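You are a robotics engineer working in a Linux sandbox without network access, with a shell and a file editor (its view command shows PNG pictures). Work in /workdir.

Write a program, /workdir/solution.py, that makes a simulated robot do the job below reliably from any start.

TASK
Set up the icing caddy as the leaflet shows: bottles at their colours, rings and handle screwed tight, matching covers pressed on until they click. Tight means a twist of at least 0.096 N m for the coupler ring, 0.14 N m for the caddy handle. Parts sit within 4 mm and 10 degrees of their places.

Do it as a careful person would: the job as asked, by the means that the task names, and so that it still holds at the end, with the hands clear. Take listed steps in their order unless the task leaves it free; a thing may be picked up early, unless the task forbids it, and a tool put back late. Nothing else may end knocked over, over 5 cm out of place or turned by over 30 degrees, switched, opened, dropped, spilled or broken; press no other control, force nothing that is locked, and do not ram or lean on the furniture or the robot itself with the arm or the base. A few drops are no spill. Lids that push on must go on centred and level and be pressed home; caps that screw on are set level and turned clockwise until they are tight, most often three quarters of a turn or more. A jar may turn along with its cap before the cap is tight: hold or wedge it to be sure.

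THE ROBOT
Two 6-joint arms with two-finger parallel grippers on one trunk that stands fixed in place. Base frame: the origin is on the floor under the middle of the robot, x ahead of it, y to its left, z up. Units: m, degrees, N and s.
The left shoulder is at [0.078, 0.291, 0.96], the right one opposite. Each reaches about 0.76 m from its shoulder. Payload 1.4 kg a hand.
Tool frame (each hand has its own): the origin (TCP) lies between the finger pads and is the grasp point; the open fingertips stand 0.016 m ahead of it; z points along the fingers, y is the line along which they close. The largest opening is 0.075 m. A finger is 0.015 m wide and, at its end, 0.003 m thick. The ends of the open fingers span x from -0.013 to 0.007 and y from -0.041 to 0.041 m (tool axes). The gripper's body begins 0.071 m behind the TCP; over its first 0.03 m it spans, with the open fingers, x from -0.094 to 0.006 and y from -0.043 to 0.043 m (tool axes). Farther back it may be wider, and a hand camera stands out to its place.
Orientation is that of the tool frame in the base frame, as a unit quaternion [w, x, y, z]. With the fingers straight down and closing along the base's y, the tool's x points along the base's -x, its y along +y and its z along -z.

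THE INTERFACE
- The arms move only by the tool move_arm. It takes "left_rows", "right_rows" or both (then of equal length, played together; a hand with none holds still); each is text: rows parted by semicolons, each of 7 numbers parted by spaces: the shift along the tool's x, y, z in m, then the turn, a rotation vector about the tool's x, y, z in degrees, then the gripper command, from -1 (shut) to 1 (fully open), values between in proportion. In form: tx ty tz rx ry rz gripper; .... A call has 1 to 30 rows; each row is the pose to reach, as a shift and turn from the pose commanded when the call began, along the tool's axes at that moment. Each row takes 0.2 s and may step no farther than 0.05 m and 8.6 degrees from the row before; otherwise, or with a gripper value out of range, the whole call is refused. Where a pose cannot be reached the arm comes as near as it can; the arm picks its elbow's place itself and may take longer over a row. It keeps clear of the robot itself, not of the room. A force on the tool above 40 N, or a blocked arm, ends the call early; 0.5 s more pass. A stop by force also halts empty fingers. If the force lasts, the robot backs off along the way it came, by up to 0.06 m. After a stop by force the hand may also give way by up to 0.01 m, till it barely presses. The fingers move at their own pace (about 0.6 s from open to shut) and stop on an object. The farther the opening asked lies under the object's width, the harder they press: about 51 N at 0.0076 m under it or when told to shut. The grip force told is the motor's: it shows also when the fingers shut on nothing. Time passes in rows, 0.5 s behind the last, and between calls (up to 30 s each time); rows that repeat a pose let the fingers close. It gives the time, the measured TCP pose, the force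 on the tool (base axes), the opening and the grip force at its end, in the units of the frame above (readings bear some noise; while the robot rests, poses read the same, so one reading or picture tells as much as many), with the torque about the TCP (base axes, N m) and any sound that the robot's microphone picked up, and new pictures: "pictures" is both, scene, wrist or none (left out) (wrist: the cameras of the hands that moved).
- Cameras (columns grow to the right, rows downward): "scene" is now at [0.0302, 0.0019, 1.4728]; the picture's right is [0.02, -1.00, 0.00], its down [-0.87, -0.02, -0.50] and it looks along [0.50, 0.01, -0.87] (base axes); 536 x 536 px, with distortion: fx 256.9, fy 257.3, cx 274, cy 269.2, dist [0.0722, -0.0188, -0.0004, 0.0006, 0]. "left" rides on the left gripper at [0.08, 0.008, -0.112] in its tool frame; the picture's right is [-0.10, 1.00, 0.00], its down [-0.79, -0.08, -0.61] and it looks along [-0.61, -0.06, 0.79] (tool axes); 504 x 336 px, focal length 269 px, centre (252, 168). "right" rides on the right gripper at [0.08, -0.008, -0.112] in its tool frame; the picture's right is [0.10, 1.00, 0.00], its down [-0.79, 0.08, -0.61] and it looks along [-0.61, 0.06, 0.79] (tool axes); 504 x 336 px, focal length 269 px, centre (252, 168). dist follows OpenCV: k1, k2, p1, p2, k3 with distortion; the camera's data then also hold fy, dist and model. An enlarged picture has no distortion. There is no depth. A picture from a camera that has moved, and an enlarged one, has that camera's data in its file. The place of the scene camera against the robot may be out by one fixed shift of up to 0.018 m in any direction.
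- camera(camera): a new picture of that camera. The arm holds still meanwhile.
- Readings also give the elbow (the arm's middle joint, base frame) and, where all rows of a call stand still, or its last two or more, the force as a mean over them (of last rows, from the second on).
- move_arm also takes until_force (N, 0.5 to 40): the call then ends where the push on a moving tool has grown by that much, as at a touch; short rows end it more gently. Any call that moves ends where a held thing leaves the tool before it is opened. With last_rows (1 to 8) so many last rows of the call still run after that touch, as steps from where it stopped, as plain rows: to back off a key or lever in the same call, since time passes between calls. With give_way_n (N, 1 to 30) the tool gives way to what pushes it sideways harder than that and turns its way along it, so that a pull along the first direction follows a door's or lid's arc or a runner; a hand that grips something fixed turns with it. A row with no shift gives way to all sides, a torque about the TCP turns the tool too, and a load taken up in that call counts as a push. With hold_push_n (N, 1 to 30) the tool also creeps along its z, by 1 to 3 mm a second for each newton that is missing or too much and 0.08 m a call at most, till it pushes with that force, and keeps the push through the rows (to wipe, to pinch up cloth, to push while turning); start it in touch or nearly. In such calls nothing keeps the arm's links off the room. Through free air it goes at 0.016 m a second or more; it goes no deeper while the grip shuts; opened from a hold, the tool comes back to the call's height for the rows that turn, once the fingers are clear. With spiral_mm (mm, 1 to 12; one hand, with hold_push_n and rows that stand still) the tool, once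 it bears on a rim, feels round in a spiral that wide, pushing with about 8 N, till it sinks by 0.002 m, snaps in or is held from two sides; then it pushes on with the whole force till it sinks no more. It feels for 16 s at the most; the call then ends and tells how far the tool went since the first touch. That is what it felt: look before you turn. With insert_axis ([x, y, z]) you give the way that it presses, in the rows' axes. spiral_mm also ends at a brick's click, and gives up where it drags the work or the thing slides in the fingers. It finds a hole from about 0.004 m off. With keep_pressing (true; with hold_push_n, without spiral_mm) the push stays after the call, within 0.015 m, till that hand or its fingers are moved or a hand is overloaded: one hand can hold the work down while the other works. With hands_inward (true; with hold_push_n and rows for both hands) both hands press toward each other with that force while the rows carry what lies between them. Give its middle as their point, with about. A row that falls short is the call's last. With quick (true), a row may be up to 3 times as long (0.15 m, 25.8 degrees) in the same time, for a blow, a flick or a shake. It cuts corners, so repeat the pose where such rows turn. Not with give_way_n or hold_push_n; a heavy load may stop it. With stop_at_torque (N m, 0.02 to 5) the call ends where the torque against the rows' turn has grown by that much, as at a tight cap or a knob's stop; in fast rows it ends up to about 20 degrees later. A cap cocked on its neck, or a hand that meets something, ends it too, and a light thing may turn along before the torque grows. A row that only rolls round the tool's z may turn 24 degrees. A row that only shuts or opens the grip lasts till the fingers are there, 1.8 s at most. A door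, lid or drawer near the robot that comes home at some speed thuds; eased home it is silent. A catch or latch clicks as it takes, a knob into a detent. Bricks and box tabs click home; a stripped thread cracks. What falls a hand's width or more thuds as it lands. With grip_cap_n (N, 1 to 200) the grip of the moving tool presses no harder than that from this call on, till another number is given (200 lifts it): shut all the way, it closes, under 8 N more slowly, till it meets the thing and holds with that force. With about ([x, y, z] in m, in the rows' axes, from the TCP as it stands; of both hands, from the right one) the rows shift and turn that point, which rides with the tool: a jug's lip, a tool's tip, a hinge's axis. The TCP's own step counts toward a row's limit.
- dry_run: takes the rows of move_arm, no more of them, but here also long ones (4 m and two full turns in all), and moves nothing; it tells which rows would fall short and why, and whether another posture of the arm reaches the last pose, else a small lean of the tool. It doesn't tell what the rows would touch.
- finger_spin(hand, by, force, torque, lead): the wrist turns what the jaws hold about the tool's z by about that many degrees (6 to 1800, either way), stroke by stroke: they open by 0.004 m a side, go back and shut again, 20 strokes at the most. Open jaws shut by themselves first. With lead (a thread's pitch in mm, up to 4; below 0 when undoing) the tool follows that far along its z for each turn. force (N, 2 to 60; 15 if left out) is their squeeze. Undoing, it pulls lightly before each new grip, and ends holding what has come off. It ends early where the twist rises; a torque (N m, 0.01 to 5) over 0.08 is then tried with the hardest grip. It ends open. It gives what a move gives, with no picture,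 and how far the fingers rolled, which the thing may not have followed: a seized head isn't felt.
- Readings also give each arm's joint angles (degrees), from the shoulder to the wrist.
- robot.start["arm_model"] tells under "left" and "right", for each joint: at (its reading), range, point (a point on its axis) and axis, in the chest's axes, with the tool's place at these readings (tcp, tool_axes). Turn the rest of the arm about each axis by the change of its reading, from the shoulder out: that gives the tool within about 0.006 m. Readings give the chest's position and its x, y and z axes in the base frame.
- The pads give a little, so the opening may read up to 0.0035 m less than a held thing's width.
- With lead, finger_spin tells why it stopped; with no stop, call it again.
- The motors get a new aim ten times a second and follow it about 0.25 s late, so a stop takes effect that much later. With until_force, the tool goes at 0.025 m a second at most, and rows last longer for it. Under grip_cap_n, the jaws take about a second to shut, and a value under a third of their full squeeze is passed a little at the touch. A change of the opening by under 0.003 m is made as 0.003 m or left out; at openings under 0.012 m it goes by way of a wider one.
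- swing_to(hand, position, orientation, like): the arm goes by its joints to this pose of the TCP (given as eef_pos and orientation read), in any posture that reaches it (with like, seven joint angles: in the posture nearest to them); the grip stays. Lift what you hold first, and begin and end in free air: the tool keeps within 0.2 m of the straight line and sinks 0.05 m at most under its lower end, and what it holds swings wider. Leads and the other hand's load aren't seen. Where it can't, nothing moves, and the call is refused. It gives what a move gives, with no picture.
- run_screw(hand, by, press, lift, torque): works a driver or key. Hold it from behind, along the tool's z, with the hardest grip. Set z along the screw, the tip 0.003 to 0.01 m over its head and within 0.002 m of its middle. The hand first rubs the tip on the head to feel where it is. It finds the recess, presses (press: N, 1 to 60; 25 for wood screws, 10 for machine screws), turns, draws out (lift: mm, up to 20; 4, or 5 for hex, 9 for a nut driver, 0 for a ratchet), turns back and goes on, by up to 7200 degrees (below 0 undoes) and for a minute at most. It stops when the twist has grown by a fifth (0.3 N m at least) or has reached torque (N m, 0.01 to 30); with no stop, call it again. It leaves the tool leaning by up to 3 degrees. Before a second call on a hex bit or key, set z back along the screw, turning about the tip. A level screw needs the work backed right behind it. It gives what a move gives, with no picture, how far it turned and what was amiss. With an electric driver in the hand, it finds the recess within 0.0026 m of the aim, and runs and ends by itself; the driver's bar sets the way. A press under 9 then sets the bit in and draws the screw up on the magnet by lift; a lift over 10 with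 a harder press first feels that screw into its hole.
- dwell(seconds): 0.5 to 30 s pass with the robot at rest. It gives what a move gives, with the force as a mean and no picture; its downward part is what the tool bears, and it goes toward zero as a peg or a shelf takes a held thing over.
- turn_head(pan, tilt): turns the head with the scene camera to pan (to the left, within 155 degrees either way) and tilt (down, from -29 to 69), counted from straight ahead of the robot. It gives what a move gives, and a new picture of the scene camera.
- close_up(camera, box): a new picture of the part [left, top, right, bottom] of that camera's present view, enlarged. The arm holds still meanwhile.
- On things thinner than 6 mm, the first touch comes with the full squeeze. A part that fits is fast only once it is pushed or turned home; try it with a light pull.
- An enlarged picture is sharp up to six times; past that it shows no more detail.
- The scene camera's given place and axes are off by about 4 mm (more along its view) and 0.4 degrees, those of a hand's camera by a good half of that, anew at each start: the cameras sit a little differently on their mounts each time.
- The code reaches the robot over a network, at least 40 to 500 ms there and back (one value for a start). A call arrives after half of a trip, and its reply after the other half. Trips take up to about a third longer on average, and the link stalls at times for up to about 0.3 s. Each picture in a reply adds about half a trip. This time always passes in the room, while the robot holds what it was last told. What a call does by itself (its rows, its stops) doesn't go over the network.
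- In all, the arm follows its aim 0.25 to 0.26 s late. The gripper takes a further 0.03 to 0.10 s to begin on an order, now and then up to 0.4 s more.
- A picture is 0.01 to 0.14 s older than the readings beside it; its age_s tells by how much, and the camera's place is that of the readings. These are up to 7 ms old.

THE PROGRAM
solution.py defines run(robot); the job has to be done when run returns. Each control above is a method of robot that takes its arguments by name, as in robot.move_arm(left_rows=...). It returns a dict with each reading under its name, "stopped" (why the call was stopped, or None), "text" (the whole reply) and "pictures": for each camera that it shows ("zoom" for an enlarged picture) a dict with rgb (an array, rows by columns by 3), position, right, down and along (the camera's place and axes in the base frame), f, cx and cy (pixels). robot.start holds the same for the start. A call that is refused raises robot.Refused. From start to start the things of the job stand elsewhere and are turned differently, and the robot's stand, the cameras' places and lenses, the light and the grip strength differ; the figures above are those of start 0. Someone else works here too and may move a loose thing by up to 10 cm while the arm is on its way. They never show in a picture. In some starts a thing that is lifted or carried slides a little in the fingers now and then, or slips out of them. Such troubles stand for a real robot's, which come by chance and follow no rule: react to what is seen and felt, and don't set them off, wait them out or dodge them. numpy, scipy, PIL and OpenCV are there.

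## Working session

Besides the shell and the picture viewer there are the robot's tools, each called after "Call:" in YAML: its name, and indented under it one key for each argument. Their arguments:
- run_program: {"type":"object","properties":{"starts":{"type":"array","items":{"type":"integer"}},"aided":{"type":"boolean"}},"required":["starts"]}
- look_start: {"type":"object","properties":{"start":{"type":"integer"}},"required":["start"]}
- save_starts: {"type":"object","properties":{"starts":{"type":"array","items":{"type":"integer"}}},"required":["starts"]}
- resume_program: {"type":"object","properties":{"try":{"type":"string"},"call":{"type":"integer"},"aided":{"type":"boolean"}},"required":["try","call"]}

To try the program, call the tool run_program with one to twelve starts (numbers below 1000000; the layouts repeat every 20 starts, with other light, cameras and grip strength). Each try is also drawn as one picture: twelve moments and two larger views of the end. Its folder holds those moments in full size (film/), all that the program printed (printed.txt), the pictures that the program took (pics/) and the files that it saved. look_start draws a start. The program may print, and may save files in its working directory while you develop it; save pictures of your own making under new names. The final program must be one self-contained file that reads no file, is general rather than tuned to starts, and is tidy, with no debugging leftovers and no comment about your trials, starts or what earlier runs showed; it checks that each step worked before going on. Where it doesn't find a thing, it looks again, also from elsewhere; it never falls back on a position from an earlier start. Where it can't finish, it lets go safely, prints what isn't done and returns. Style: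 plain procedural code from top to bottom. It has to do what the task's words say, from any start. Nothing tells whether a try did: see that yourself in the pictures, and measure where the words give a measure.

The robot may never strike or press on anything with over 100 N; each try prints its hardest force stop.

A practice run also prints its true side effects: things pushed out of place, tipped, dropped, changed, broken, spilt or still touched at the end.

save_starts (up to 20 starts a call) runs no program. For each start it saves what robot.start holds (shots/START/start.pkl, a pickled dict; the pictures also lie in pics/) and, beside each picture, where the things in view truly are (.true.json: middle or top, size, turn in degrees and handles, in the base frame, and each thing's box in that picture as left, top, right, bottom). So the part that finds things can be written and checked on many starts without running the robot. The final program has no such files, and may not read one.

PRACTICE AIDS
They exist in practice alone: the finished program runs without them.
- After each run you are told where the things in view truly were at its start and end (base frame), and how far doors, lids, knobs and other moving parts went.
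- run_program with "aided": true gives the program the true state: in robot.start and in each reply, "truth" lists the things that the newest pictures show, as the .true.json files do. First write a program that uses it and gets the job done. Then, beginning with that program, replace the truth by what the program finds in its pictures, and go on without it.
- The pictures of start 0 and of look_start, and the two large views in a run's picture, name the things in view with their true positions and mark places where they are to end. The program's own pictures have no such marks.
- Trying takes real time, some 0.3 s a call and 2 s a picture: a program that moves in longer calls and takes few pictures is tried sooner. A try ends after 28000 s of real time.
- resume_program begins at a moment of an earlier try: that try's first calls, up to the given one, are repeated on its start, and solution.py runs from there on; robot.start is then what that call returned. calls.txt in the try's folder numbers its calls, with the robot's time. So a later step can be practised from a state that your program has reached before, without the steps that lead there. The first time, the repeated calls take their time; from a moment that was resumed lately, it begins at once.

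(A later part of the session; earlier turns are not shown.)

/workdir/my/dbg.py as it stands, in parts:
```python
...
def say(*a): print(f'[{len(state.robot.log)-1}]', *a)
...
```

Call:
run_program:
  starts: [0,2,3,6,7,8,9,10,12,14,15,18]
  aided: true

```text
start 0: the program ran to its end; ended at 3471 s after 1373 calls; force stops 0; side effects: none; picture: runs/027_start0/film.png
truly, at the start (base frame, m): red icing bottle middle [0.289, 0.105, 0.774], turned -170.0 degrees; icing tip middle [0.4, -0.177, 0.785], turned 156.0 degrees; yellow icing bottle middle [0.53, 0.21, 0.821], turned -90.0 degrees; icing tip middle [0.638, -0.114, 0.773], turned 88.0 degrees; green icing bottle middle [0.53, 0.13, 0.821], turned -90.0 degrees; icing tip middle [0.321, -0.237, 0.773], turned 104.0 degrees; blue icing bottle middle [0.335, 0.194, 0.809], turned 139.0 degrees; icing tip middle [0.32, -0.324, 0.773], turned 49.0 degrees; coupler ring middle [0.485, -0.15, 0.774], turned -90.0 degrees; red tip cover middle [0.602, -0.302, 0.781], turned 0.0 degrees; coupler ring middle [0.494, -0.2, 0.774], turned 175.0 degrees; yellow tip cover middle [0.586, -0.16, 0.781], turned 103.0 degrees; coupler ring middle [0.485, -0.27, 0.774], turned -90.0 degrees; green tip cover middle [0.555, -0.33, 0.786], turned -90.0 degrees; coupler ring middle [0.485, -0.33, 0.774], turned -90.0 degrees; blue tip cover middle [0.687, -0.223, 0.769], turned 177.0 degrees
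truly, at the end (base frame, m): red icing bottle middle [0.517, 0.022, 0.829], turned 178.0 degrees; icing tip middle [0.432, -0.062, 0.893], turned 136.0 degrees; yellow icing bottle middle [0.516, -0.063, 0.829], turned -93.0 degrees; green icing bottle middle [0.433, 0.022, 0.829], turned 178.0 degrees; blue icing bottle middle [0.433, -0.062, 0.829], turned 177.0 degrees; tip brush middle [0.407, -0.02, 0.828], turned -135.0 degrees; coupler ring middle [0.517, 0.022, 0.87], turned -62.0 degrees; red tip cover middle [0.517, 0.023, 0.899], turned 148.0 degrees; coupler ring middle [0.433, -0.062, 0.87], turned -114.0 degrees; yellow tip cover middle [0.516, -0.062, 0.899], turned 179.0 degrees; coupler ring middle [0.516, -0.063, 0.87], turned -17.0 degrees; green tip cover middle [0.433, 0.022, 0.899], turned -45.0 degrees; coupler ring middle [0.433, 0.022, 0.87], turned -18.0 degrees; blue tip cover middle [0.432, -0.062, 0.899], turned 10.0 degrees; caddy handle middle [0.475, -0.02, 0.88], turned 112.0 degrees
Done.
real time 6346 robot 5735 calls 1374 sim 3470.5

start 2: the program ran to its end; ended at 3141 s after 1178 calls; force stops 0; side effects: none; picture: runs/027_start2/film.png
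truly, at the start (base frame, m): red icing bottle middle [0.425, 0.23, 0.821], turned -90.0 degrees; icing tip middle [0.343, 0.246, 0.764], turned 103.0 degrees; yellow icing bottle middle [0.53, 0.31, 0.821], turned -90.0 degrees; icing tip middle [0.365, -0.159, 0.773], turned -152.0 degrees; green icing bottle middle [0.53, 0.23, 0.821], turned -90.0 degrees; icing tip middle [0.414, -0.091, 0.785], turned -90.0 degrees; blue icing bottle middle [0.425, 0.31, 0.821], turned -90.0 degrees; icing tip middle [0.32, -0.129, 0.773], turned -87.0 degrees; coupler ring middle [0.485, -0.05, 0.774], turned -90.0 degrees; red tip cover middle [0.555, -0.17, 0.786], turned -90.0 degrees; coupler ring middle [0.485, -0.11, 0.774], turned -90.0 degrees; yellow tip cover middle [0.596, -0.048, 0.781], turned 127.0 degrees; coupler ring middle [0.485, -0.17, 0.774], turned -90.0 degrees; green tip cover middle [0.657, -0.176, 0.769], turned 75.0 degrees; coupler ring middle [0.485, -0.23, 0.774], turned -90.0 degrees; blue tip cover middle [0.642, -0.142, 0.769], turned 97.0 degrees
truly, at the end (base frame, m): red icing bottle middle [0.518, 0.122, 0.829], turned -94.0 degrees; icing tip middle [0.518, 0.038, 0.893], turned -107.0 degrees; yellow icing bottle middle [0.518, 0.038, 0.829], turned -94.0 degrees; icing tip middle [0.433, 0.122, 0.893], turned 9.0 degrees; green icing bottle middle [0.433, 0.122, 0.829], turned -179.0 degrees; icing tip middle [0.518, 0.122, 0.893], turned -79.0 degrees; blue icing bottle middle [0.433, 0.037, 0.829], turned -180.0 degrees; icing tip middle [0.432, 0.036, 0.893], turned -176.0 degrees; tip brush middle [0.408, 0.08, 0.828], turned -120.0 degrees; coupler ring middle [0.518, 0.122, 0.87], turned -93.0 degrees; red tip cover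 middle [0.556, -0.17, 0.786], turned -90.0 degrees; coupler ring middle [0.518, 0.038, 0.87], turned -95.0 degrees; yellow tip cover middle [0.597, -0.049, 0.782], turned -143.0 degrees; coupler ring middle [0.433, 0.122, 0.87], turned -88.0 degrees; green tip cover middle [0.657, -0.176, 0.769], turned 75.0 degrees; coupler ring middle [0.486, -0.23, 0.774], turned -90.0 degrees
Not done (skipped): ring green
Not done: ring at green, ring at blue, cover at red, cover at yellow, cover at green, cover at blue, handle
real time 5726 robot 5172 calls 1179 sim 3141.2

start 3: the program ran to its end; ended at 325 s after 193 calls; force stops 0; side effects: none; picture: runs/027_start3/film.png
truly, at the start (base frame, m): red icing bottle middle [0.425, 0.13, 0.821], turned -90.0 degrees; icing tip middle [0.415, -0.15, 0.785], turned -90.0 degrees; yellow icing bottle middle [0.731, 0.248, 0.774], turned 153.0 degrees; icing tip middle [0.392, -0.282, 0.785], turned 8.0 degrees; green icing bottle middle [0.67, 0.073, 0.796], turned 77.0 degrees; icing tip middle [0.343, -0.263, 0.773], turned 157.0 degrees; blue icing bottle middle [0.425, 0.21, 0.821], turned -90.0 degrees; icing tip middle [0.324, -0.196, 0.773], turned 178.0 degrees; coupler ring middle [0.485, -0.15, 0.774], turned -90.0 degrees; red tip cover middle [0.575, -0.272, 0.781], turned 92.0 degrees; coupler ring middle [0.501, -0.207, 0.774], turned -24.0 degrees; yellow tip cover middle [0.663, -0.096, 0.77], turned -53.0 degrees; coupler ring middle [0.46, -0.268, 0.774], turned -17.0 degrees; green tip cover middle [0.555, -0.33, 0.786], turned -90.0 degrees; coupler ring middle [0.485, -0.33, 0.774], turned -90.0 degrees; blue tip cover middle [0.6, -0.191, 0.781], turned -78.0 degrees
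truly, at the end (base frame, m): red icing bottle middle [0.425, 0.13, 0.821], turned -90.0 degrees; icing tip middle [0.415, -0.15, 0.785], turned -90.0 degrees; yellow icing bottle middle [0.731, 0.248, 0.774], turned 153.0 degrees; icing tip middle [0.392, -0.282, 0.785], turned 8.0 degrees; green icing bottle middle [0.67, 0.073, 0.796], turned 77.0 degrees; icing tip middle [0.343, -0.263, 0.773], turned 157.0 degrees; blue icing bottle middle [0.425, 0.21, 0.821], turned -90.0 degrees; icing tip middle [0.324, -0.196, 0.773], turned 178.0 degrees; tip brush middle [0.407, -0.02, 0.828], turned -105.0 degrees; coupler ring middle [0.485, -0.15, 0.774], turned -90.0 degrees; red tip cover middle [0.575, -0.272, 0.781], turned 92.0 degrees; coupler ring middle [0.501, -0.207, 0.774], turned -24.0 degrees; yellow tip cover middle [0.663, -0.096, 0.77], turned -53.0 degrees; coupler ring middle [0.46, -0.268, 0.774], turned -17.0 degrees; green tip cover middle [0.555, -0.33, 0.786], turned -90.0 degrees; coupler ring middle [0.485, -0.33, 0.774], turned -90.0 degrees
Not done (skipped): bottle yellow
Not done: bottle at yellow, bottle at red, bottle at blue, bottle at green, tip at red, tip at yellow, tip at green, tip at blue, ring at red, ring at yellow, ring at green, ring at blue, cover at red, cover at yellow, cover at green, cover at blue, handle
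real time 1019 robot 492 calls 194 sim 298.4

start 6: the program ran to its end; ended at 1757 s after 713 calls; force stops 0; side effects: icing board is still touched; icing ring blue is still touched; picture: runs/027_start6/film.png
truly, at the start (base frame, m): red icing bottle middle [0.425, 0.08, 0.821], turned -90.0 degrees; icing tip middle [0.34, 0.053, 0.764], turned 100.0 degrees; yellow icing bottle middle [0.53, 0.16, 0.821], turned -90.0 degrees; icing tip middle [0.394, -0.36, 0.785], turned -89.0 degrees; green icing bottle middle [0.53, 0.08, 0.821], turned -90.0 degrees; icing tip middle [0.357, -0.292, 0.773], turned 100.0 degrees; blue icing bottle middle [0.288, 0.215, 0.774], turned -180.0 degrees; icing tip middle [0.331, -0.246, 0.773], turned -59.0 degrees; coupler ring middle [0.485, -0.2, 0.774], turned -90.0 degrees; red tip cover middle [0.643, -0.326, 0.769], turned -175.0 degrees; coupler ring middle [0.485, -0.26, 0.774], turned -90.0 degrees; yellow tip cover middle [0.587, -0.196, 0.781], turned 55.0 degrees; coupler ring middle [0.485, -0.32, 0.774], turned -90.0 degrees; green tip cover middle [0.577, -0.346, 0.781], turned -41.0 degrees; coupler ring middle [0.485, -0.38, 0.774], turned -90.0 degrees; blue tip cover middle [0.544, -0.29, 0.781], turned -61.0 degrees
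truly, at the end (base frame, m): red icing bottle middle [0.469, 0.035, 0.829], turned -82.0 degrees; icing tip middle [0.314, 0.056, 0.764], turned 97.0 degrees; yellow icing bottle middle [0.48, -0.049, 0.829], turned 7.0 degrees; icing tip middle [0.397, -0.06, 0.893], turned -33.0 degrees; green icing bottle middle [0.385, 0.024, 0.829], turned -173.0 degrees; icing tip middle [0.439, 0.009, 0.808], turned 70.0 degrees; blue icing bottle middle [0.397, -0.06, 0.829], turned 97.0 degrees; icing tip middle [0.469, 0.035, 0.893], turned -29.0 degrees; coupler ring middle [0.443, -0.165, 0.774], turned -90.0 degrees; red tip cover middle [0.643, -0.326, 0.769], turned -175.0 degrees; coupler ring middle [0.443, -0.225, 0.774], turned -90.0 degrees; yellow tip cover middle [0.559, -0.17, 0.782], turned -34.0 degrees; coupler ring middle [0.444, -0.285, 0.774], turned -90.0 degrees; green tip cover middle [0.536, -0.309, 0.782], turned 50.0 degrees; coupler ring middle [0.363, 0.14, 0.775], turned -3.0 degrees; blue tip cover middle [0.504, -0.253, 0.782], turned 29.0 degrees
Not done (skipped): ring red
Not done: ring at red, ring at yellow, ring at green, ring at blue, cover at red, cover at yellow, cover at green, cover at blue, handle
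real time 3363 robot 2726 calls 714 sim 1757.4

start 7: the program ran to its end; ended at 3324 s after 1189 calls; force stops 0; side effects: none; picture: runs/027_start7/film.png
truly, at the start (base frame, m): red icing bottle middle [0.353, 0.148, 0.809], turned -90.0 degrees; icing tip middle [0.437, -0.131, 0.785], turned -6.0 degrees; yellow icing bottle middle [0.53, 0.26, 0.821], turned -90.0 degrees; icing tip middle [0.322, -0.203, 0.773], turned -29.0 degrees; green icing bottle middle [0.53, 0.18, 0.821], turned -90.0 degrees; icing tip middle [0.685, -0.211, 0.764], turned -67.0 degrees; blue icing bottle middle [0.345, 0.218, 0.809], turned -175.0 degrees; icing tip middle [0.415, -0.28, 0.785], turned -90.0 degrees; tip brush middle [0.53, 0.33, 0.82], turned -90.0 degrees; coupler ring middle [0.485, -0.1, 0.774], turned -90.0 degrees; red tip cover middle [0.555, -0.22, 0.786], turned -90.0 degrees; coupler ring middle [0.485, -0.16, 0.774], turned -90.0 degrees; yellow tip cover middle [0.607, -0.125, 0.781], turned 0.0 degrees; coupler ring middle [0.44, -0.219, 0.774], turned 159.0 degrees; green tip cover middle [0.555, -0.28, 0.786], turned -90.0 degrees; coupler ring middle [0.485, -0.28, 0.774], turned -90.0 degrees
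truly, at the end (base frame, m): red icing bottle middle [0.517, 0.071, 0.829], turned -3.0 degrees; icing tip middle [0.433, -0.012, 0.893], turned -13.0 degrees; yellow icing bottle middle [0.517, -0.012, 0.829], turned -93.0 degrees; icing tip middle [0.517, -0.013, 0.893], turned 27.0 degrees; green icing bottle middle [0.432, 0.072, 0.829], turned -91.0 degrees; icing tip middle [0.517, 0.072, 0.893], turned 108.0 degrees; blue icing bottle middle [0.434, -0.012, 0.829], turned -180.0 degrees; icing tip middle [0.432, 0.072, 0.893], turned -141.0 degrees; tip brush middle [0.407, 0.03, 0.828], turned -135.0 degrees; coupler ring middle [0.485, -0.1, 0.774], turned -90.0 degrees; red tip cover middle [0.555, -0.22, 0.786], turned -90.0 degrees; coupler ring middle [0.432, 0.072, 0.87], turned -16.0 degrees; yellow tip cover middle [0.607, -0.125, 0.781], turned 0.0 degrees; coupler ring middle [0.517, 0.071, 0.87], turned 177.0 degrees; green tip cover middle [0.555, -0.28, 0.786], turned -90.0 degrees; coupler ring middle [0.517, -0.012, 0.87], turned -17.0 degrees
Not done (skipped): ring green
Not done: ring at green, ring at blue, cover at red, cover at yellow, cover at green, cover at blue, handle
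real time 6099 robot 5486 calls 1190 sim 3324.2

start 8: the program ran to its end; ended at 1952 s after 845 calls; force stops 0; side effects: none; picture: runs/027_start8/film.png
truly, at the start (base frame, m): red icing bottle middle [0.425, 0.13, 0.821], turned -90.0 degrees; icing tip middle [0.355, -0.081, 0.773], turned 69.0 degrees; yellow icing bottle middle [0.53, 0.21, 0.821], turned -90.0 degrees; icing tip middle [0.414, -0.264, 0.785], turned 105.0 degrees; green icing bottle middle [0.693, 0.113, 0.798], turned 174.0 degrees; icing tip middle [0.315, -0.265, 0.773], turned -27.0 degrees; blue icing bottle middle [0.425, 0.21, 0.821], turned -90.0 degrees; icing tip middle [0.415, -0.33, 0.785], turned -90.0 degrees; tip brush middle [0.53, 0.28, 0.82], turned -90.0 degrees; coupler ring middle [0.485, -0.15, 0.774], turned -90.0 degrees; red tip cover middle [0.604, -0.251, 0.781], turned 0.0 degrees; coupler ring middle [0.485, -0.21, 0.774], turned -90.0 degrees; yellow tip cover middle [0.555, -0.15, 0.786], turned -90.0 degrees; coupler ring middle [0.485, -0.27, 0.774], turned -90.0 degrees; green tip cover middle [0.649, -0.304, 0.769], turned -1.0 degrees; coupler ring middle [0.485, -0.33, 0.774], turned -90.0 degrees
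truly, at the end (base frame, m): red icing bottle middle [0.517, 0.022, 0.829], turned -94.0 degrees; icing tip middle [0.517, -0.062, 0.893], turned 71.0 degrees; yellow icing bottle middle [0.517, -0.062, 0.829], turned -94.0 degrees; icing tip middle [0.433, 0.022, 0.893], turned 145.0 degrees; green icing bottle middle [0.433, 0.022, 0.829], turned 86.0 degrees; icing tip middle [0.517, 0.022, 0.893], turned -10.0 degrees; blue icing bottle middle [0.432, -0.063, 0.829], turned 180.0 degrees; icing tip middle [0.432, -0.063, 0.893], turned -28.0 degrees; tip brush middle [0.407, -0.02, 0.828], turned -144.0 degrees; coupler ring middle [0.432, -0.063, 0.879], turned -59.0 degrees; red tip cover middle [0.604, -0.251, 0.781], turned 0.0 degrees; coupler ring middle [0.433, 0.022, 0.87], turned -35.0 degrees; yellow tip cover middle [0.555, -0.15, 0.786], turned -90.0 degrees; coupler ring middle [0.517, -0.062, 0.87], turned -20.0 degrees; green tip cover middle [0.649, -0.304, 0.769], turned -1.0 degrees; coupler ring middle [0.517, 0.022, 0.87], turned -4.0 degrees
real time 3888 robot 3319 calls 846 sim 1951.6

start 9: the program ran to its end; ended at 2075 s after 770 calls; force stops 0; side effects: icing tip yellow is still touched; picture: runs/027_start9/film.png
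truly, at the start (base frame, m): red icing bottle middle [0.354, 0.109, 0.809], turned -94.0 degrees; icing tip middle [0.387, -0.146, 0.785], turned 1.0 degrees; yellow icing bottle middle [0.53, 0.21, 0.821], turned -90.0 degrees; icing tip middle [0.359, -0.251, 0.773], turned -129.0 degrees; green icing bottle middle [0.53, 0.13, 0.821], turned -90.0 degrees; icing tip middle [0.59, -0.139, 0.785], turned 5.0 degrees; blue icing bottle middle [0.355, 0.184, 0.809], turned -8.0 degrees; icing tip middle [0.386, -0.19, 0.785], turned 120.0 degrees; coupler ring middle [0.485, -0.15, 0.774], turned -90.0 degrees; red tip cover middle [0.68, -0.223, 0.769], turned -146.0 degrees; coupler ring middle [0.485, -0.21, 0.774], turned -90.0 degrees; yellow tip cover middle [0.644, -0.142, 0.769], turned 18.0 degrees; coupler ring middle [0.485, -0.27, 0.774], turned -90.0 degrees; green tip cover middle [0.562, -0.306, 0.781], turned -94.0 degrees; coupler ring middle [0.485, -0.33, 0.774], turned -90.0 degrees; blue tip cover middle [0.567, -0.22, 0.781], turned 108.0 degrees
truly, at the end (base frame, m): red icing bottle middle [0.518, 0.022, 0.829], turned -180.0 degrees; icing tip middle [0.434, 0.022, 0.893], turned 12.0 degrees; yellow icing bottle middle [0.518, -0.061, 0.829], turned 0.0 degrees; icing tip middle [0.437, -0.06, 0.917], turned -96.0 degrees; green icing bottle middle [0.434, 0.021, 0.829], turned -180.0 degrees; icing tip middle [0.518, 0.022, 0.893], turned -9.0 degrees; blue icing bottle middle [0.434, -0.061, 0.829], turned 0.0 degrees; icing tip middle [0.518, -0.06, 0.893], turned 14.0 degrees; tip brush middle [0.407, -0.016, 0.829], turned -135.0 degrees; coupler ring middle [0.485, -0.15, 0.774], turned -90.0 degrees; red tip cover middle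 [0.68, -0.223, 0.769], turned -146.0 degrees; coupler ring middle [0.485, -0.21, 0.774], turned -90.0 degrees; yellow tip cover middle [0.644, -0.142, 0.769], turned 18.0 degrees; coupler ring middle [0.485, -0.27, 0.774], turned -90.0 degrees; green tip cover middle [0.562, -0.306, 0.781], turned -94.0 degrees; coupler ring middle [0.485, -0.33, 0.774], turned -90.0 degrees
Not done (skipped): tip blue
Not done: tip at blue, ring at red, ring at yellow, ring at green, ring at blue, cover at red, cover at yellow, cover at green, cover at blue, handle
real time 3594 robot 2838 calls 771 sim 2074.9

start 10: the program ran to its end; ended at 3759 s after 1447 calls; force stops 0; side effects: none; picture: runs/027_start10/film.png
truly, at the start (base frame, m): red icing bottle middle [0.297, 0.113, 0.774], turned 88.0 degrees; icing tip middle [0.395, -0.141, 0.785], turned 124.0 degrees; yellow icing bottle middle [0.53, 0.21, 0.821], turned -90.0 degrees; icing tip middle [0.401, -0.217, 0.785], turned 135.0 degrees; green icing bottle middle [0.53, 0.13, 0.821], turned -90.0 degrees; icing tip middle [0.611, -0.287, 0.785], turned -29.0 degrees; blue icing bottle middle [0.277, 0.235, 0.774], turned -105.0 degrees; icing tip middle [0.316, -0.341, 0.773], turned -12.0 degrees; coupler ring middle [0.485, -0.15, 0.774], turned -90.0 degrees; red tip cover middle [0.543, -0.256, 0.781], turned -92.0 degrees; coupler ring middle [0.485, -0.21, 0.774], turned -90.0 degrees; yellow tip cover middle [0.619, -0.078, 0.781], turned 0.0 degrees; coupler ring middle [0.485, -0.27, 0.774], turned -90.0 degrees; green tip cover middle [0.555, -0.33, 0.786], turned -90.0 degrees; coupler ring middle [0.485, -0.33, 0.774], turned -90.0 degrees; blue tip cover middle [0.681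, -0.177, 0.769], turned 180.0 degrees
truly, at the end (base frame, m): red icing bottle middle [0.517, 0.021, 0.829], turned -92.0 degrees; icing tip middle [0.516, -0.062, 0.893], turned 113.0 degrees; yellow icing bottle middle [0.516, -0.062, 0.829], turned -92.0 degrees; icing tip middle [0.432, 0.022, 0.893], turned 175.0 degrees; green icing bottle middle [0.433, 0.021, 0.829], turned 177.0 degrees; icing tip middle [0.433, -0.061, 0.893], turned -27.0 degrees; blue icing bottle middle [0.432, -0.062, 0.829], turned 177.0 degrees; tip brush middle [0.406, -0.02, 0.828], turned -135.0 degrees; coupler ring middle [0.432, -0.062, 0.87], turned -33.0 degrees; red tip cover middle [0.517, 0.022, 0.899], turned -164.0 degrees; coupler ring middle [0.433, 0.021, 0.87], turned -23.0 degrees; yellow tip cover middle [0.516, -0.062, 0.899], turned -93.0 degrees; coupler ring middle [0.516, -0.062, 0.87], turned -16.0 degrees; green tip cover middle [0.432, 0.022, 0.899], turned -45.0 degrees; coupler ring middle [0.517, 0.021, 0.87], turned -3.0 degrees; blue tip cover middle [0.433, -0.061, 0.899], turned -17.0 degrees
Done.
real time 7107 robot 6502 calls 1448 sim 3758.6

start 12: the program ran to its end; ended at 3743 s after 1487 calls; force stops 0; side effects: none; picture: runs/027_start12/film.png
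truly, at the start (base frame, m): red icing bottle middle [0.425, 0.13, 0.821], turned -90.0 degrees; icing tip middle [0.415, -0.15, 0.785], turned -90.0 degrees; yellow icing bottle middle [0.677, 0.173, 0.782], turned -162.0 degrees; icing tip middle [0.611, -0.231, 0.785], turned 83.0 degrees; green icing bottle middle [0.53, 0.13, 0.821], turned -90.0 degrees; icing tip middle [0.319, -0.307, 0.773], turned -29.0 degrees; blue icing bottle middle [0.425, 0.21, 0.821], turned -90.0 degrees; icing tip middle [0.323, -0.245, 0.773], turned -104.0 degrees; coupler ring middle [0.485, -0.15, 0.774], turned -90.0 degrees; red tip cover middle [0.534, -0.272, 0.781], turned 100.0 degrees; coupler ring middle [0.485, -0.21, 0.774], turned -90.0 degrees; yellow tip cover middle [0.711, -0.218, 0.77], turned -19.0 degrees; coupler ring middle [0.485, -0.27, 0.774], turned -90.0 degrees; green tip cover middle [0.555, -0.33, 0.786], turned -90.0 degrees; coupler ring middle [0.485, -0.33, 0.774], turned -90.0 degrees; blue tip cover middle [0.555, -0.21, 0.786], turned -90.0 degrees
truly, at the end (base frame, m): red icing bottle middle [0.517, 0.022, 0.829], turned -92.0 degrees; icing tip middle [0.432, -0.063, 0.893], turned -10.0 degrees; yellow icing bottle middle [0.517, -0.062, 0.829], turned 177.0 degrees; icing tip middle [0.516, 0.021, 0.893], turned 103.0 degrees; green icing bottle middle [0.433, 0.021, 0.829], turned 178.0 degrees; blue icing bottle middle [0.432, -0.063, 0.829], turned 179.0 degrees; tip brush middle [0.408, -0.02, 0.828], turned -105.0 degrees; coupler ring middle [0.432, -0.063, 0.87], turned -31.0 degrees; red tip cover middle [0.516, 0.021, 0.899], turned -152.0 degrees; coupler ring middle [0.517, -0.062, 0.87], turned -19.0 degrees;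 yellow tip cover middle [0.516, -0.062, 0.899], turned -93.0 degrees; coupler ring middle [0.433, 0.021, 0.87], turned -18.0 degrees; green tip cover middle [0.433, 0.022, 0.899], turned -45.0 degrees; coupler ring middle [0.517, 0.022, 0.87], turned -16.0 degrees; blue tip cover middle [0.432, -0.063, 0.899], turned -76.0 degrees; caddy handle middle [0.475, -0.02, 0.88], turned -165.0 degrees
Done.
real time 6826 robot 6195 calls 1488 sim 3742.8

start 14: the program ran to its end; ended at 3536 s after 1498 calls; force stops 2, the hardest at 77 N; side effects: none; picture: runs/027_start14/film.png
truly, at the start (base frame, m): red icing bottle middle [0.293, 0.047, 0.774], turned 104.0 degrees; icing tip middle [0.398, -0.227, 0.785], turned -160.0 degrees; yellow icing bottle middle [0.53, 0.16, 0.821], turned -90.0 degrees; icing tip middle [0.618, -0.256, 0.785], turned -168.0 degrees; green icing bottle middle [0.53, 0.08, 0.821], turned -90.0 degrees; icing tip middle [0.57, -0.324, 0.785], turned -103.0 degrees; blue icing bottle middle [0.283, 0.14, 0.78], turned 90.0 degrees; icing tip middle [0.319, -0.308, 0.773], turned 161.0 degrees; tip brush middle [0.53, 0.23, 0.82], turned -90.0 degrees; coupler ring middle [0.485, -0.2, 0.774], turned -90.0 degrees; red tip cover middle [0.696, -0.26, 0.769], turned 45.0 degrees; coupler ring middle [0.485, -0.26, 0.774], turned -90.0 degrees; yellow tip cover middle [0.604, -0.145, 0.781], turned -55.0 degrees; coupler ring middle [0.485, -0.32, 0.774], turned -90.0 degrees; green tip cover middle [0.555, -0.38, 0.786], turned -90.0 degrees; coupler ring middle [0.485, -0.38, 0.774], turned -90.0 degrees
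truly, at the end (base frame, m): red icing bottle middle [0.508, -0.022, 0.829], turned -87.0 degrees; icing tip middle [0.513, -0.105, 0.893], turned -131.0 degrees; yellow icing bottle middle [0.513, -0.105, 0.829], turned 4.0 degrees; icing tip middle [0.424, -0.026, 0.893], turned -152.0 degrees; green icing bottle middle [0.424, -0.027, 0.829], turned 180.0 degrees; icing tip middle [0.429, -0.11, 0.893], turned -60.0 degrees; blue icing bottle middle [0.429, -0.11, 0.829], turned 0.0 degrees; tip brush middle [0.401, -0.07, 0.828], turned -102.0 degrees; coupler ring middle [0.424, -0.027, 0.87], turned -31.0 degrees; red tip cover middle [0.508, -0.022, 0.899], turned 108.0 degrees; coupler ring middle [0.513, -0.105, 0.87], turned -25.0 degrees; yellow tip cover middle [0.602, -0.144, 0.782], turned -147.0 degrees; coupler ring middle [0.508, -0.022, 0.87], turned -11.0 degrees; green tip cover middle [0.554, -0.38, 0.786], turned -90.0 degrees; coupler ring middle [0.429, -0.11, 0.87], turned -16.0 degrees; blue tip cover middle [0.553, -0.226, 0.782], turned -107.0 degrees
Not done (skipped): cover yellow
Not done: cover at yellow, cover at green, cover at blue, handle
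real time 6864 robot 6093 calls 1499 sim 3536.0

start 15: the program ran to its end; ended at 68 s after 21 calls; force stops 0; side effects: none; picture: runs/027_start15/film.png
truly, at the start (base frame, m): red icing bottle middle [0.425, 0.13, 0.821], turned -90.0 degrees; icing tip middle [0.355, -0.067, 0.773], turned -166.0 degrees; yellow icing bottle middle [0.53, 0.21, 0.821], turned -90.0 degrees; icing tip middle [0.653, -0.065, 0.773], turned -50.0 degrees; green icing bottle middle [0.53, 0.13, 0.821], turned -90.0 degrees; icing tip middle [0.382, -0.228, 0.785], turned -43.0 degrees; blue icing bottle middle [0.425, 0.21, 0.821], turned -90.0 degrees; icing tip middle [0.607, -0.196, 0.785], turned 121.0 degrees; tip brush middle [0.53, 0.28, 0.82], turned -90.0 degrees; coupler ring middle [0.485, -0.15, 0.774], turned -90.0 degrees; red tip cover middle [0.78, -0.277, 0.77], turned 167.0 degrees; coupler ring middle [0.485, -0.21, 0.774], turned -90.0 degrees; yellow tip cover middle [0.555, -0.15, 0.786], turned -90.0 degrees; coupler ring middle [0.485, -0.27, 0.774], turned -90.0 degrees; green tip cover middle [0.558, -0.292, 0.781], turned 166.0 degrees; coupler ring middle [0.485, -0.33, 0.774], turned -90.0 degrees
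truly, at the end (base frame, m): red icing bottle middle [0.425, 0.13, 0.821], turned -90.0 degrees; icing tip middle [0.355, -0.067, 0.773], turned -166.0 degrees; yellow icing bottle middle [0.53, 0.21, 0.821], turned -90.0 degrees; icing tip middle [0.653, -0.065, 0.773], turned -50.0 degrees; green icing bottle middle [0.53, 0.13, 0.821], turned -90.0 degrees; icing tip middle [0.382, -0.228, 0.785], turned -43.0 degrees; blue icing bottle middle [0.425, 0.21, 0.821], turned -90.0 degrees; icing tip middle [0.607, -0.196, 0.785], turned 121.0 degrees; tip brush middle [0.53, 0.28, 0.82], turned -90.0 degrees; coupler ring middle [0.485, -0.15, 0.774], turned -90.0 degrees; red tip cover middle [0.78, -0.277, 0.77], turned 167.0 degrees; coupler ring middle [0.485, -0.21, 0.774], turned -90.0 degrees; yellow tip cover middle [0.555, -0.15, 0.786], turned -90.0 degrees; coupler ring middle [0.485, -0.27, 0.774], turned -90.0 degrees; green tip cover middle [0.558, -0.292, 0.781], turned 166.0 degrees; coupler ring middle [0.485, -0.33, 0.774], turned -90.0 degrees
real time 599 robot 82 calls 22 sim 67.5

start 18: the program ran to its end; ended at 4057 s after 1533 calls; force stops 0; side effects: none; picture: runs/027_start18/film.png
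truly, at the start (base frame, m): red icing bottle middle [0.425, 0.03, 0.821], turned -90.0 degrees; icing tip middle [0.415, -0.25, 0.785], turned -90.0 degrees; yellow icing bottle middle [0.53, 0.11, 0.821], turned -90.0 degrees; icing tip middle [0.66, -0.236, 0.764], turned 71.0 degrees; green icing bottle middle [0.53, 0.03, 0.821], turned -90.0 degrees; icing tip middle [0.329, -0.293, 0.773], turned 177.0 degrees; blue icing bottle middle [0.31, 0.098, 0.809], turned -159.0 degrees; icing tip middle [0.641, -0.309, 0.773], turned 30.0 degrees; tip brush middle [0.53, 0.18, 0.82], turned -90.0 degrees; coupler ring middle [0.485, -0.25, 0.774], turned -90.0 degrees; red tip cover middle [0.552, -0.353, 0.781], turned -84.0 degrees; coupler ring middle [0.456, -0.313, 0.774], turned -48.0 degrees; yellow tip cover middle [0.597, -0.181, 0.781], turned 171.0 degrees; coupler ring middle [0.485, -0.37, 0.774], turned -90.0 degrees; green tip cover middle [0.555, -0.43, 0.786], turned -90.0 degrees; coupler ring middle [0.485, -0.43, 0.774], turned -90.0 degrees
truly, at the end (base frame, m): red icing bottle middle [0.517, -0.079, 0.829], turned -93.0 degrees; icing tip middle [0.517, -0.078, 0.893], turned -65.0 degrees; yellow icing bottle middle [0.517, -0.164, 0.829], turned -180.0 degrees; green icing bottle middle [0.432, -0.08, 0.829], turned 180.0 degrees; blue icing bottle middle [0.432, -0.163, 0.829], turned 180.0 degrees; tip brush middle [0.407, -0.12, 0.828], turned -120.0 degrees; coupler ring middle [0.517, -0.164, 0.87], turned -45.0 degrees; red tip cover middle [0.517, -0.078, 0.899], turned 135.0 degrees; coupler ring middle [0.517, -0.079, 0.87], turned 37.0 degrees; yellow tip cover middle [0.517, -0.165, 0.899], turned 165.0 degrees; coupler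 ring middle [0.432, -0.08, 0.87], turned -1.0 degrees; green tip cover middle [0.432, -0.08, 0.899], turned -46.0 degrees; coupler ring middle [0.432, -0.163, 0.87], turned -16.0 degrees; blue tip cover middle [0.431, -0.163, 0.899], turned 134.0 degrees; caddy handle middle [0.475, -0.121, 0.88], turned 106.0 degrees
Done.
real time 7038 robot 6389 calls 1534 sim 4056.8
```

```bash
cd /workdir
for s in 0 10 12 18 2 3 6 7 8 9 14 15; do echo "== $s"; grep -E "Setback|STOP|EXCEPTION|Error|REFUSED" runs/027_start$s/say.txt | cut -c1-110 | uniq -c | head -24; done
```

```text
== 0
      1   [154] STOP stopped in row 7 (right hand): the held thing left the tool; the commanded pose is now the measur
      1 Setback: the red bottle slipped out of the fingers.
      1 Setback: something is in the way of the right hand.
      1 Setback: the tip does not go on its seat.
      1   [807] STOP stopped in row 5 (right hand): the held thing left the tool; the commanded pose is now the measur
      1 Setback: the right hand was stopped.
      1   [816] STOP stopped in row 6 (right hand): the held thing left the tool; the commanded pose is now the measur
      1 Setback: the right hand was stopped.
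      1   [839] STOP stopped in row 6 (right hand): the held thing left the tool; the commanded pose is now the measur
      1 Setback: the right hand was stopped.
== 10
      1 Setback: something is in the way of the left hand.
      2 Setback: the tip does not go on its seat.
      1   [746] STOP stopped in row 6 (left hand): the held thing left the tool; the commanded pose is now the measure
      1 Setback: the left hand was stopped.
      1   [877] STOP stopped in row 5 (right hand): the held thing left the tool; the commanded pose is now the measur
      1 Setback: the right hand was stopped.
      1   [1029] STOP stopped in row 6 (left hand): the held thing left the tool; the commanded pose is now the measur
      1 Setback: the left hand was stopped.
== 12
      1   [119] STOP stopped in row 1 (left hand): the held thing left the tool; the commanded pose is now the measure
      1 Setback: the fingers did not get the yellow bottle.
      1 Setback: a move is out of reach.
      3 Setback: the tip does not go on its seat.
      1   [850] STOP stopped in row 6 (right hand): the held thing left the tool; the commanded pose is now the measur
      1 Setback: the right hand was stopped.
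      1   [1076] STOP stopped in row 6 (right hand): the held thing left the tool; the commanded pose is now the measu
      1 Setback: the right hand was stopped.
      1   [1085] STOP stopped in row 6 (right hand): the held thing left the tool; the commanded pose is now the measu
      1 Setback: the right hand was stopped.
      1   [1100] STOP stopped in row 6 (right hand): the held thing left the tool; the commanded pose is now the measu
      1 Setback: the right hand was stopped.
      1   [1117] STOP stopped in row 5 (right hand): the held thing left the tool; the commanded pose is now the measu
      1 Setback: the right hand was stopped.
      1   [1125] STOP stopped in row 6 (right hand): the held thing left the tool; the commanded pose is now the measu
      1 Setback: the right hand was stopped.
      1   [1134] STOP stopped in row 6 (right hand): the held thing left the tool; the commanded pose is now the measu
      1 Setback: the right hand was stopped.
== 18
      1 Setback: the fingers did not get the tip.
      2 Setback: the tip does not go on its seat.
      2 Setback: the yellow cover is not where it was.
      1 Setback: a move is out of reach.
== 2
      1 Setback: the tip does not go on its seat.
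      1   [294] STOP stopped in row 1 (left hand): the held thing left the tool; the commanded pose is now the measure
      1 Setback: the fingers did not get the tip.
      1 Setback: the tip does not go on its seat.
      1 Setback: the tip lies badly in the fingers.
      3 Setback: the tip does not go on its seat.
      1   [1051] STOP stopped in row 6 (left hand): the held thing left the tool; the commanded pose is now the measur
      1 Setback: the left hand was stopped.
      1   [1069] STOP stopped in row 6 (left hand): the held thing left the tool; the commanded pose is now the measur
      1 Setback: the left hand was stopped.
      1   [1080] STOP stopped in row 5 (left hand): the held thing left the tool; the commanded pose is now the measur
      1 Setback: the left hand was stopped.
      1   [1097] STOP stopped in row 6 (left hand): the held thing left the tool; the commanded pose is now the measur
      1 Setback: the left hand was stopped.
      1   [1107] STOP stopped in row 1 (left hand): the held thing left the tool; the commanded pose is now the measur
      1 Setback: the left hand was stopped.
      1   [1115] STOP stopped in row 6 (left hand): the held thing left the tool; the commanded pose is now the measur
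      1 Setback: the left hand was stopped.
      1   [1132] STOP stopped in row 6 (left hand): the held thing left the tool; the commanded pose is now the measur
      1 Setback: the left hand was stopped.
      1   [1142] STOP stopped in row 4 (left hand): the held thing left the tool; the commanded pose is now the measur
      1 Setback: the left hand was stopped.
      1   [1153] STOP stopped in row 4 (left hand): the held thing left the tool; the commanded pose is now the measur
      1 Setback: the left hand was stopped.
== 3
     12 Setback: no grip reaches the yellow bottle.
== 6
      1 Setback: the fingers did not get the blue bottle.
      1   [203] STOP None ['right hand out of reach, approached as far as the arm can']
      1 Setback: the right arm was stopped on its way.
      1 Setback: the fingers did not get the blue bottle.
      1   [239] STOP stopped in row 1 (left hand): the held thing left the tool; the commanded pose is now the measure
      6 Setback: something is in the way of the right hand.
      1   [572] STOP None ['right hand out of reach, approached as far as the arm can']
      1 Setback: the right arm was stopped on its way.
      1   [574] STOP None ['right hand out of reach, approached as far as the arm can']
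      1 Setback: the right arm was stopped on its way.
      1   [585] STOP None ['left hand out of reach, approached as far as the arm can']
      1 Setback: the left arm was stopped on its way.
      1   [596] STOP None ['right hand out of reach, approached as far as the arm can']
      1 Setback: the right arm was stopped on its way.
      1   [609] STOP None ['right hand out of reach, approached as far as the arm can']
      1 Setback: the right arm was stopped on its way.
      1   [611] STOP None ['right hand out of reach, approached as far as the arm can']
      1 Setback: the right arm was stopped on its way.
     16 Setback: something is in the way of the right hand.
== 7
      1 Setback: the green bottle does not go on its seat.
      4 Setback: the tip does not go on its seat.
      1   [804] STOP stopped in row 7 (left hand): the held thing left the tool; the commanded pose is now the measure
      1 Setback: the left hand was stopped.
      1   [962] STOP stopped in row 6 (left hand): the held thing left the tool; the commanded pose is now the measure
      1 Setback: the left hand was stopped.
      1   [1091] STOP stopped in row 6 (left hand): the held thing left the tool; the commanded pose is now the measur
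      1 Setback: the left hand was stopped.
      1   [1099] STOP stopped in row 5 (left hand): the held thing left the tool; the commanded pose is now the measur
      1 Setback: the left hand was stopped.
      1   [1109] STOP stopped in row 6 (left hand): the held thing left the tool; the commanded pose is now the measur
      1 Setback: the left hand was stopped.
      1   [1118] STOP stopped in row 6 (left hand): the held thing left the tool; the commanded pose is now the measur
      1 Setback: the left hand was stopped.
      1   [1128] STOP stopped in row 5 (left hand): the held thing left the tool; the commanded pose is now the measur
      1 Setback: the left hand was stopped.
      1   [1138] STOP stopped in row 6 (left hand): the held thing left the tool; the commanded pose is now the measur
      1 Setback: the left hand was stopped.
      1   [1148] STOP stopped in row 6 (left hand): the held thing left the tool; the commanded pose is now the measur
      1 Setback: the left hand was stopped.
      1   [1158] STOP stopped in row 5 (left hand): the held thing left the tool; the commanded pose is now the measur
      1 Setback: the left hand was stopped.
      1   [1167] STOP stopped in row 6 (left hand): the held thing left the tool; the commanded pose is now the measur
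      1 Setback: the left hand was stopped.
== 8
      1   [146] STOP stopped in row 4 (left hand): the held thing left the tool; the commanded pose is now the measure
      1 Setback: the red bottle slipped out of the fingers.
      1   [650] STOP stopped in row 5 (right hand): the held thing left the tool; the commanded pose is now the measur
      1 Setback: the right hand was stopped.
      1   [664] STOP stopped in row 6 (right hand): the held thing left the tool; the commanded pose is now the measur
      1 Setback: the right hand was stopped.
      1   [810] STOP stopped in row 6 (right hand): the held thing left the tool; the commanded pose is now the measur
      1 Setback: the ring slipped out of the fingers.
      1 EXCEPTION Traceback (most recent call last):
      1 ValueError: The truth value of an array with more than one element is ambiguous. Use a.any() or a.all()
      1 EXCEPTION Traceback (most recent call last):
      1 ValueError: The truth value of an array with more than one element is ambiguous. Use a.any() or a.all()
      1 EXCEPTION Traceback (most recent call last):
      1 ValueError: The truth value of an array with more than one element is ambiguous. Use a.any() or a.all()
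      1 EXCEPTION Traceback (most recent call last):
      2 ValueError: The truth value of an array with more than one element is ambiguous. Use a.any() or a.all()
== 9
      2 Setback: the tip does not go on its seat.
      4 Setback: the tip is not where it was.
      1 Setback: the tip does not go on its seat.
     12 Setback: no place to put the tip down.
== 14
      1 Setback: something is in the way of the left hand.
      1 Setback: the red bottle is not where it was.
      1 Setback: the fingers did not get the blue bottle.
      2 Setback: the tip does not go on its seat.
      1   [1021] STOP stopped in row 6 (right hand): the held thing left the tool; the commanded pose is now the measu
      1 Setback: the right hand was stopped.
      1   [1032] STOP stopped in row 5 (right hand): the held thing left the tool; the commanded pose is now the measu
      1 Setback: the right hand was stopped.
      1   [1048] STOP stopped in row 6 (right hand): the held thing left the tool; the commanded pose is now the measu
      1 Setback: the right hand was stopped.
      1   [1059] STOP stopped in row 4 (right hand): the held thing left the tool; the commanded pose is now the measu
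      1 Setback: the right hand was stopped.
      1   [1076] STOP stopped in row 6 (right hand): the held thing left the tool; the commanded pose is now the measu
      1 Setback: the right hand was stopped.
      1 Setback: the red cover lies badly in the fingers.
      3 Setback: something is in the way of the right hand.
      1 Setback: the yellow cover is not where it was.
      6 Setback: something is in the way of the right hand.
      1   [1481] STOP stopped in row 21 (right hand): the force on the tool passed its limit at 77 N (the readings are
      1 Setback: the right arm was stopped on its way.
      1   [1496] STOP stopped in row 19 (right hand): the force on the tool passed its limit at 52 N (the readings are
      1 Setback: the right arm was stopped on its way.
== 15
      1 EXCEPTION ~~~~~^^^^^
      1     raise LinAlgError('%d-dimensional array given. Array must be '
      1 numpy.linalg.LinAlgError: 0-dimensional array given. Array must be at least two-dimensional
      1 EXCEPTION ~~~~~^^^^^
      1     raise LinAlgError('%d-dimensional array given. Array must be '
      1 numpy.linalg.LinAlgError: 0-dimensional array given. Array must be at least two-dimensional
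      1 EXCEPTION ~~~~~^^^^^
      1     raise LinAlgError('%d-dimensional array given. Array must be '
      1 numpy.linalg.LinAlgError: 0-dimensional array given. Array must be at least two-dimensional
      1 EXCEPTION ~~~~~^^^^^
      1     raise LinAlgError('%d-dimensional array given. Array must be '
      1 numpy.linalg.LinAlgError: 0-dimensional array given. Array must be at least two-dimensional
      1     raise LinAlgError('%d-dimensional array given. Array must be '
      1 numpy.linalg.LinAlgError: 0-dimensional array given. Array must be at least two-dimensional
```

```bash
cd /workdir && tail -22 runs/027_start15/say.txt | cut -c1-160; grep -A14 EXCEPTION runs/027_start8/say.txt | head -18 | cut -c1-160; awk '/CHECKPOINT.*tip/{c++} c>=1&&c<=3' runs/027_start7/say.txt | cut -c1-150 | grep -v caddy | head -110
```

```text
  File "solution.py", line 776, in sight_caddy
    others = hulls_of(state.parts)
  File "solution.py", line 715, in hulls_of
    return sum((placed(one.shape.hulls, one.pose) for one in things), [])
  File "solution.py", line 715, in <genexpr>
    return sum((placed(one.shape.hulls, one.pose) for one in things), [])
                ~~~~~~^^^^^^^^^^^^^^^^^^^^^^^^^^^
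  File "solution.py", line 224, in placed
    return [planes @ inverse(frame) for planes in hulls]
                     ~~~~~~~^^^^^^^
  File "solution.py", line 47, in inverse
    return np.linalg.inv(frame)
           ~~~~~~~~~~~~~^^^^^^^
    _assert_stacked_square(a)
    ~~~~~~~~~~~~~~~~~~~~~~^^^
    raise LinAlgError('%d-dimensional array given. Array must be '
            'at least two-dimensional' % a.ndim)
numpy.linalg.LinAlgError: 0-dimensional array given. Array must be at least two-dimensional

real time 599 robot 82 calls 22 sim 67.5
EXCEPTION Traceback (most recent call last):
  File "solution.py", line 1788, in attempt
    try: return _attempt(action, *arguments)
                ~~~~~~~~^^^^^^^^^^^^^^^^^^^^
  File "solution.py", line 1656, in attempt
    action(*arguments)
    ~~~~~~^^^^^^^^^^^^
  File "solution.py", line 1542, in screw
    arm, grip, first, last = best_stroke(part)
                             ~~~~~~~~~~~^^^^^^
  File "solution.py", line 1506, in best_stroke
    costs = np.array([[[grip.cost + 2 * part.failed.count((arm.side, "screw"))] for grip in grips] for arm in state.arms])
                                        ~~~~~~~~~~~~~~~~~^^^^^^^^^^^^^^^^^^^^^
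ValueError: The truth value of an array with more than one element is ambiguous. Use a.any() or a.all()

--
EXCEPTION Traceback (most recent call last):
  File "solution.py", line 1788, in attempt
=== CHECKPOINT 295 tip red t 858
[302] PLAN tip left 30 4.1 1 [63. 57. 69. 23. 91.  2.] [26. 35. 79. 35. 88. -4.]
[306]   part tip 0.81 100 [-0.04 -2.12  2.38] [-0.1  0.2 -0. ]
[308]   reach 1 [ 0.91  0.1  -0.26] 0.04
[309]   width 22.6 23.6
[312]   held 0.7 83 1 [ 2.74 -0.58 -2.17] [ 0.18  1.15 -0.06]
[312]   seat 0.63 143 [ 0.97  1.1  -0.42]
[315]   reach 2 [-0.22 -0.15 -0.09] 0.43
[316]   held 0.69 82 1 [ 0.31 -0.   -0.4 ] [ 0.02  0.45 -0.  ]
[316]   seat 0.61 134 [ 1.1  -0.32 -1.15]
[318]   reach 1 [-0.95  0.22 -0.62] 0.42
[319]   lower 4.4 0 [ 4.24 -1.67 10.71]
[320]   lower 15.4 0 [-0.52  0.28 14.4 ]
[321]   held 0.69 80 1 [-0.21 -0.02 -0.07] [-0.1   0.97  0.07]
[321]   seat 0.6 136 [ 0.93  0.06 -1.1 ]
[322]   reach 0 [ 0.34 -0.37 -0.28] 0.37
[323]   held 0.68 81 1 [-0.04  0.    0.14] [ 0.08  0.92 -0.05]
[323]   seat 0.58 128 [ 0.66 -0.12 -0.77]
[324]   reach 0 [-0.49  0.26  0.54] 0.39
[325]   lower 4.4 0 [ 4.4  -1.54 10.48]
[326]   lower 15.4 0 [-0.07  0.91 14.26]
[327]   held 0.69 80 1 [-0.15  0.01  0.  ] [ 0.11  0.8  -0.06]
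[327]   seat 0.6 127 [ 1.38  0.56 -0.96]
[328]   reach 0 [-0.5   0.21 -0.25] 0.45
[329]   held 0.72 78 1 [-0.07 -0.02  0.11] [ 0.02  0.51 -0.  ]
[329]   seat 0.61 125 [ 1.25  0.57 -0.92]
[330]   reach 0 [-0.16  0.52 -0.19] 0.4
[331]   lower 4.4 0 [ 4.53 -2.84 10.54]
[332]   lower 15.4 0 [-0.02  0.12 14.82]
[333]   held 0.7 77 1 [ 0.03  0.   -0.17] [ 0.08  0.23 -0.05]
[333]   seat 0.61 127 [ 1.48  0.4  -0.85]
[334]   reach 0 [-0.61 -0.32 -0.51] 0.54
[335]   held 0.7 83 1 [-0.03  0.01  0.08] [-0.    0.41  0.01]
[335]   seat 0.61 125 [ 1.2   0.07 -0.9 ]
[336]   reach 0 [ 0.34  0.45 -0.13] 0.42
[337]   lower 4.4 0 [ 1.74 -0.21  8.62]
[338]   lower 15.4 0 [ 1.28  0.98 14.76]
[339]   held 0.65 77 1 [-0.6  -0.04  0.5 ] [ 0.12  0.94 -0.08]
[339]   seat 0.62 126 [ 1.44  0.33 -0.72]
[340]   reach 0 [ 0.52 -0.39  0.84] 0.2
[341]   held 0.67 80 1 [-0.09  0.03  0.08] [ 0.07  0.12 -0.04]
[341]   seat 0.61 126 [ 1.11  0.15 -0.71]
[343]   reach 1 [-0.25  0.28 -0.95] 0.42
[344]   lower 4.4 0 [ 0.92 -0.49  8.9 ]
[345]   lower 15.4 0 [-0.48  0.26 14.45]
Setback: the tip does not go on its seat.
=== CHECKPOINT 345 tip red t 1002
[348]   held 0.7 74 1 [-0.28 -0.02  0.12] [-0.13  0.52  0.12]
[349]   reach 0 [ 0.13 -0.2  -1.3 ] 0.16
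[350]   put [ 1.23 -2.31  3.32]
[359] PLAN tip left 50 4.5 1 [58. 71. 48.  9. 89. -1.] [ 25.  22. 109.  -3.  86.  -3.]
[363]   part tip 0.7 77 [ 0.46 -1.62  1.3 ] [0.01 0.01 0.  ]
[366]   reach 2 [-0.91  0.82 -2.71] 0.21
[367]   width 22.6 23.6
[370]   held 0.63 58 1 [ 1.98 -0.4  -0.51] [ 0.1  -0.63 -0.05]
[370]   seat 0.63 94 [ 0.88 -0.01 -0.96]
[373]   reach 2 [0.09 0.64 0.28] 0.46
[374]   held 0.65 59 1 [ 0.59 -0.02 -0.82] [ 0.25 -0.03 -0.29]
[374]   seat 0.63 105 [ 1.53 -0.45 -0.91]
[376]   reach 1 [-0.39 -0.77  0.28] 0.36
[377]   lower 4.4 0 [ 2.17 -2.24  8.34]
[378]   lower 15.4 0 [-0.54  0.06 14.67]
[379]   held 0.66 59 1 [ 0.34 -0.09 -0.39] [ 0.29  0.66 -0.33]
[379]   seat 0.64 107 [ 1.61  0.27 -1.12]
[380]   reach 0 [-0.75 -0.4  -0.24] 0.39
[381]   held 0.65 57 1 [ 0.31 -0.01 -0.33] [ 0.09  0.45 -0.11]
[381]   seat 0.63 107 [ 1.25 -0.48 -1.09]
[382]   reach 0 [ 0.23  1.07 -0.42] 0.5
[383]   lower 4.4 0 [ 2.81 -1.9   8.61]
[384]   lower 15.4 0 [ 0.13 -0.43 14.85]
[385]   held 0.67 60 1 [ 0.21  0.01 -0.09] [ 0.03 -0.04 -0.04]
[385]   seat 0.66 111 [ 1.64  0.17 -1.2 ]
[386]   reach 0 [-0.89 -0.57 -0.35] 0.45
[387]   held 0.64 62 1 [ 0.15 -0.03 -0.2 ] [ 0.05  0.37 -0.06]
[387]   seat 0.66 99 [ 1.87  0.56 -1.08]
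[390]   reach 2 [0.35 0.81 0.41] 0.44
[391]   lower 4.4 0 [ 2.99 -1.72  8.34]
[392]   lower 15.4 0 [-0.32 -0.23 15.09]
[393]   held 0.63 61 1 [ 0.56  0.03 -0.54] [ 0.12 -0.32 -0.14]
[393]   seat 0.69 99 [ 1.51  0.19 -1.2 ]
[396]   reach 2 [-0.32 -0.76 -0.23] 0.19
[397]   held 0.63 64 1 [ 0.3   0.   -0.25] [-0.03 -0.89  0.03]
[397]   seat 0.66 106 [ 1.47 -0.21 -1.19]
[399]   reach 1 [-0.15  0.36 -0.33] 0.47
[400]   lower 4.4 0 [ 2.42 -1.    8.4 ]
[401]   lower 15.4 0 [ 0.04 -0.26 15.04]
[402]   held 0.68 60 1 [-0.92 -0.03  0.25] [-0.09  0.96  0.11]
[402]   seat 0.65 103 [ 1.64 -0.78 -1.14]
[404]   reach 1 [-0.51 -0.87  0.01] 0.48
[405]   held 0.65 64 1 [ 0.49 -0.02 -0.05] [ 0.13 -0.05 -0.14]
[405]   seat 0.65 100 [ 1.19 -0.42 -0.93]
[406]   reach 0 [-0.14 -0.77  0.65] 0.34
[407]   lower 4.4 0 [ 2.78 -0.16  7.59]
[408]   lower 0.0 1.5 [ 3.87 -2.35  6.75]
[409]   lower 0.0 4 [ 4.03 -1.84  5.36]
[410]   lower 15.4 0 [-0.8   1.24 13.76]
Setback: the tip does not go on its seat.
=== CHECKPOINT 410 tip red t 1204
[414]   held 0.74 54 1 [-2.17 -0.04  0.78] [-0.11  2.32  0.17]
[415]   reach 0 [ 0.32  1.01 -1.68] 0.19
[416]   put [ 1.71 -1.31  2.74]
[426] PLAN tip left 40 4.2 1 [49. 50. 83.  6. 93.  3.] [26. 27. 95. 16. 87. -3.]
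[430]   part tip 0.74 91 [ 0.32 -1.42  0.64] [-0.07  0.01 -0.  ]
[433]   reach 2 [0.29 0.18 0.77] 0.1
[434]   width 22.9 23.6
[437]   held 0.67 74 1 [ 2.32 -0.64 -0.94] [ 0.26 -0.24 -0.17]
[437]   seat 0.6 127 [ 0.89  0.13 -0.82]
[439]   reach 1 [-0.54  0.55 -0.44] 0.35
[440]   held 0.65 75 1 [ 0.68 -0.01 -0.71] [ 0.09 -0.83 -0.08]
[440]   seat 0.6 117 [ 0.94 -0.2  -0.94]
```

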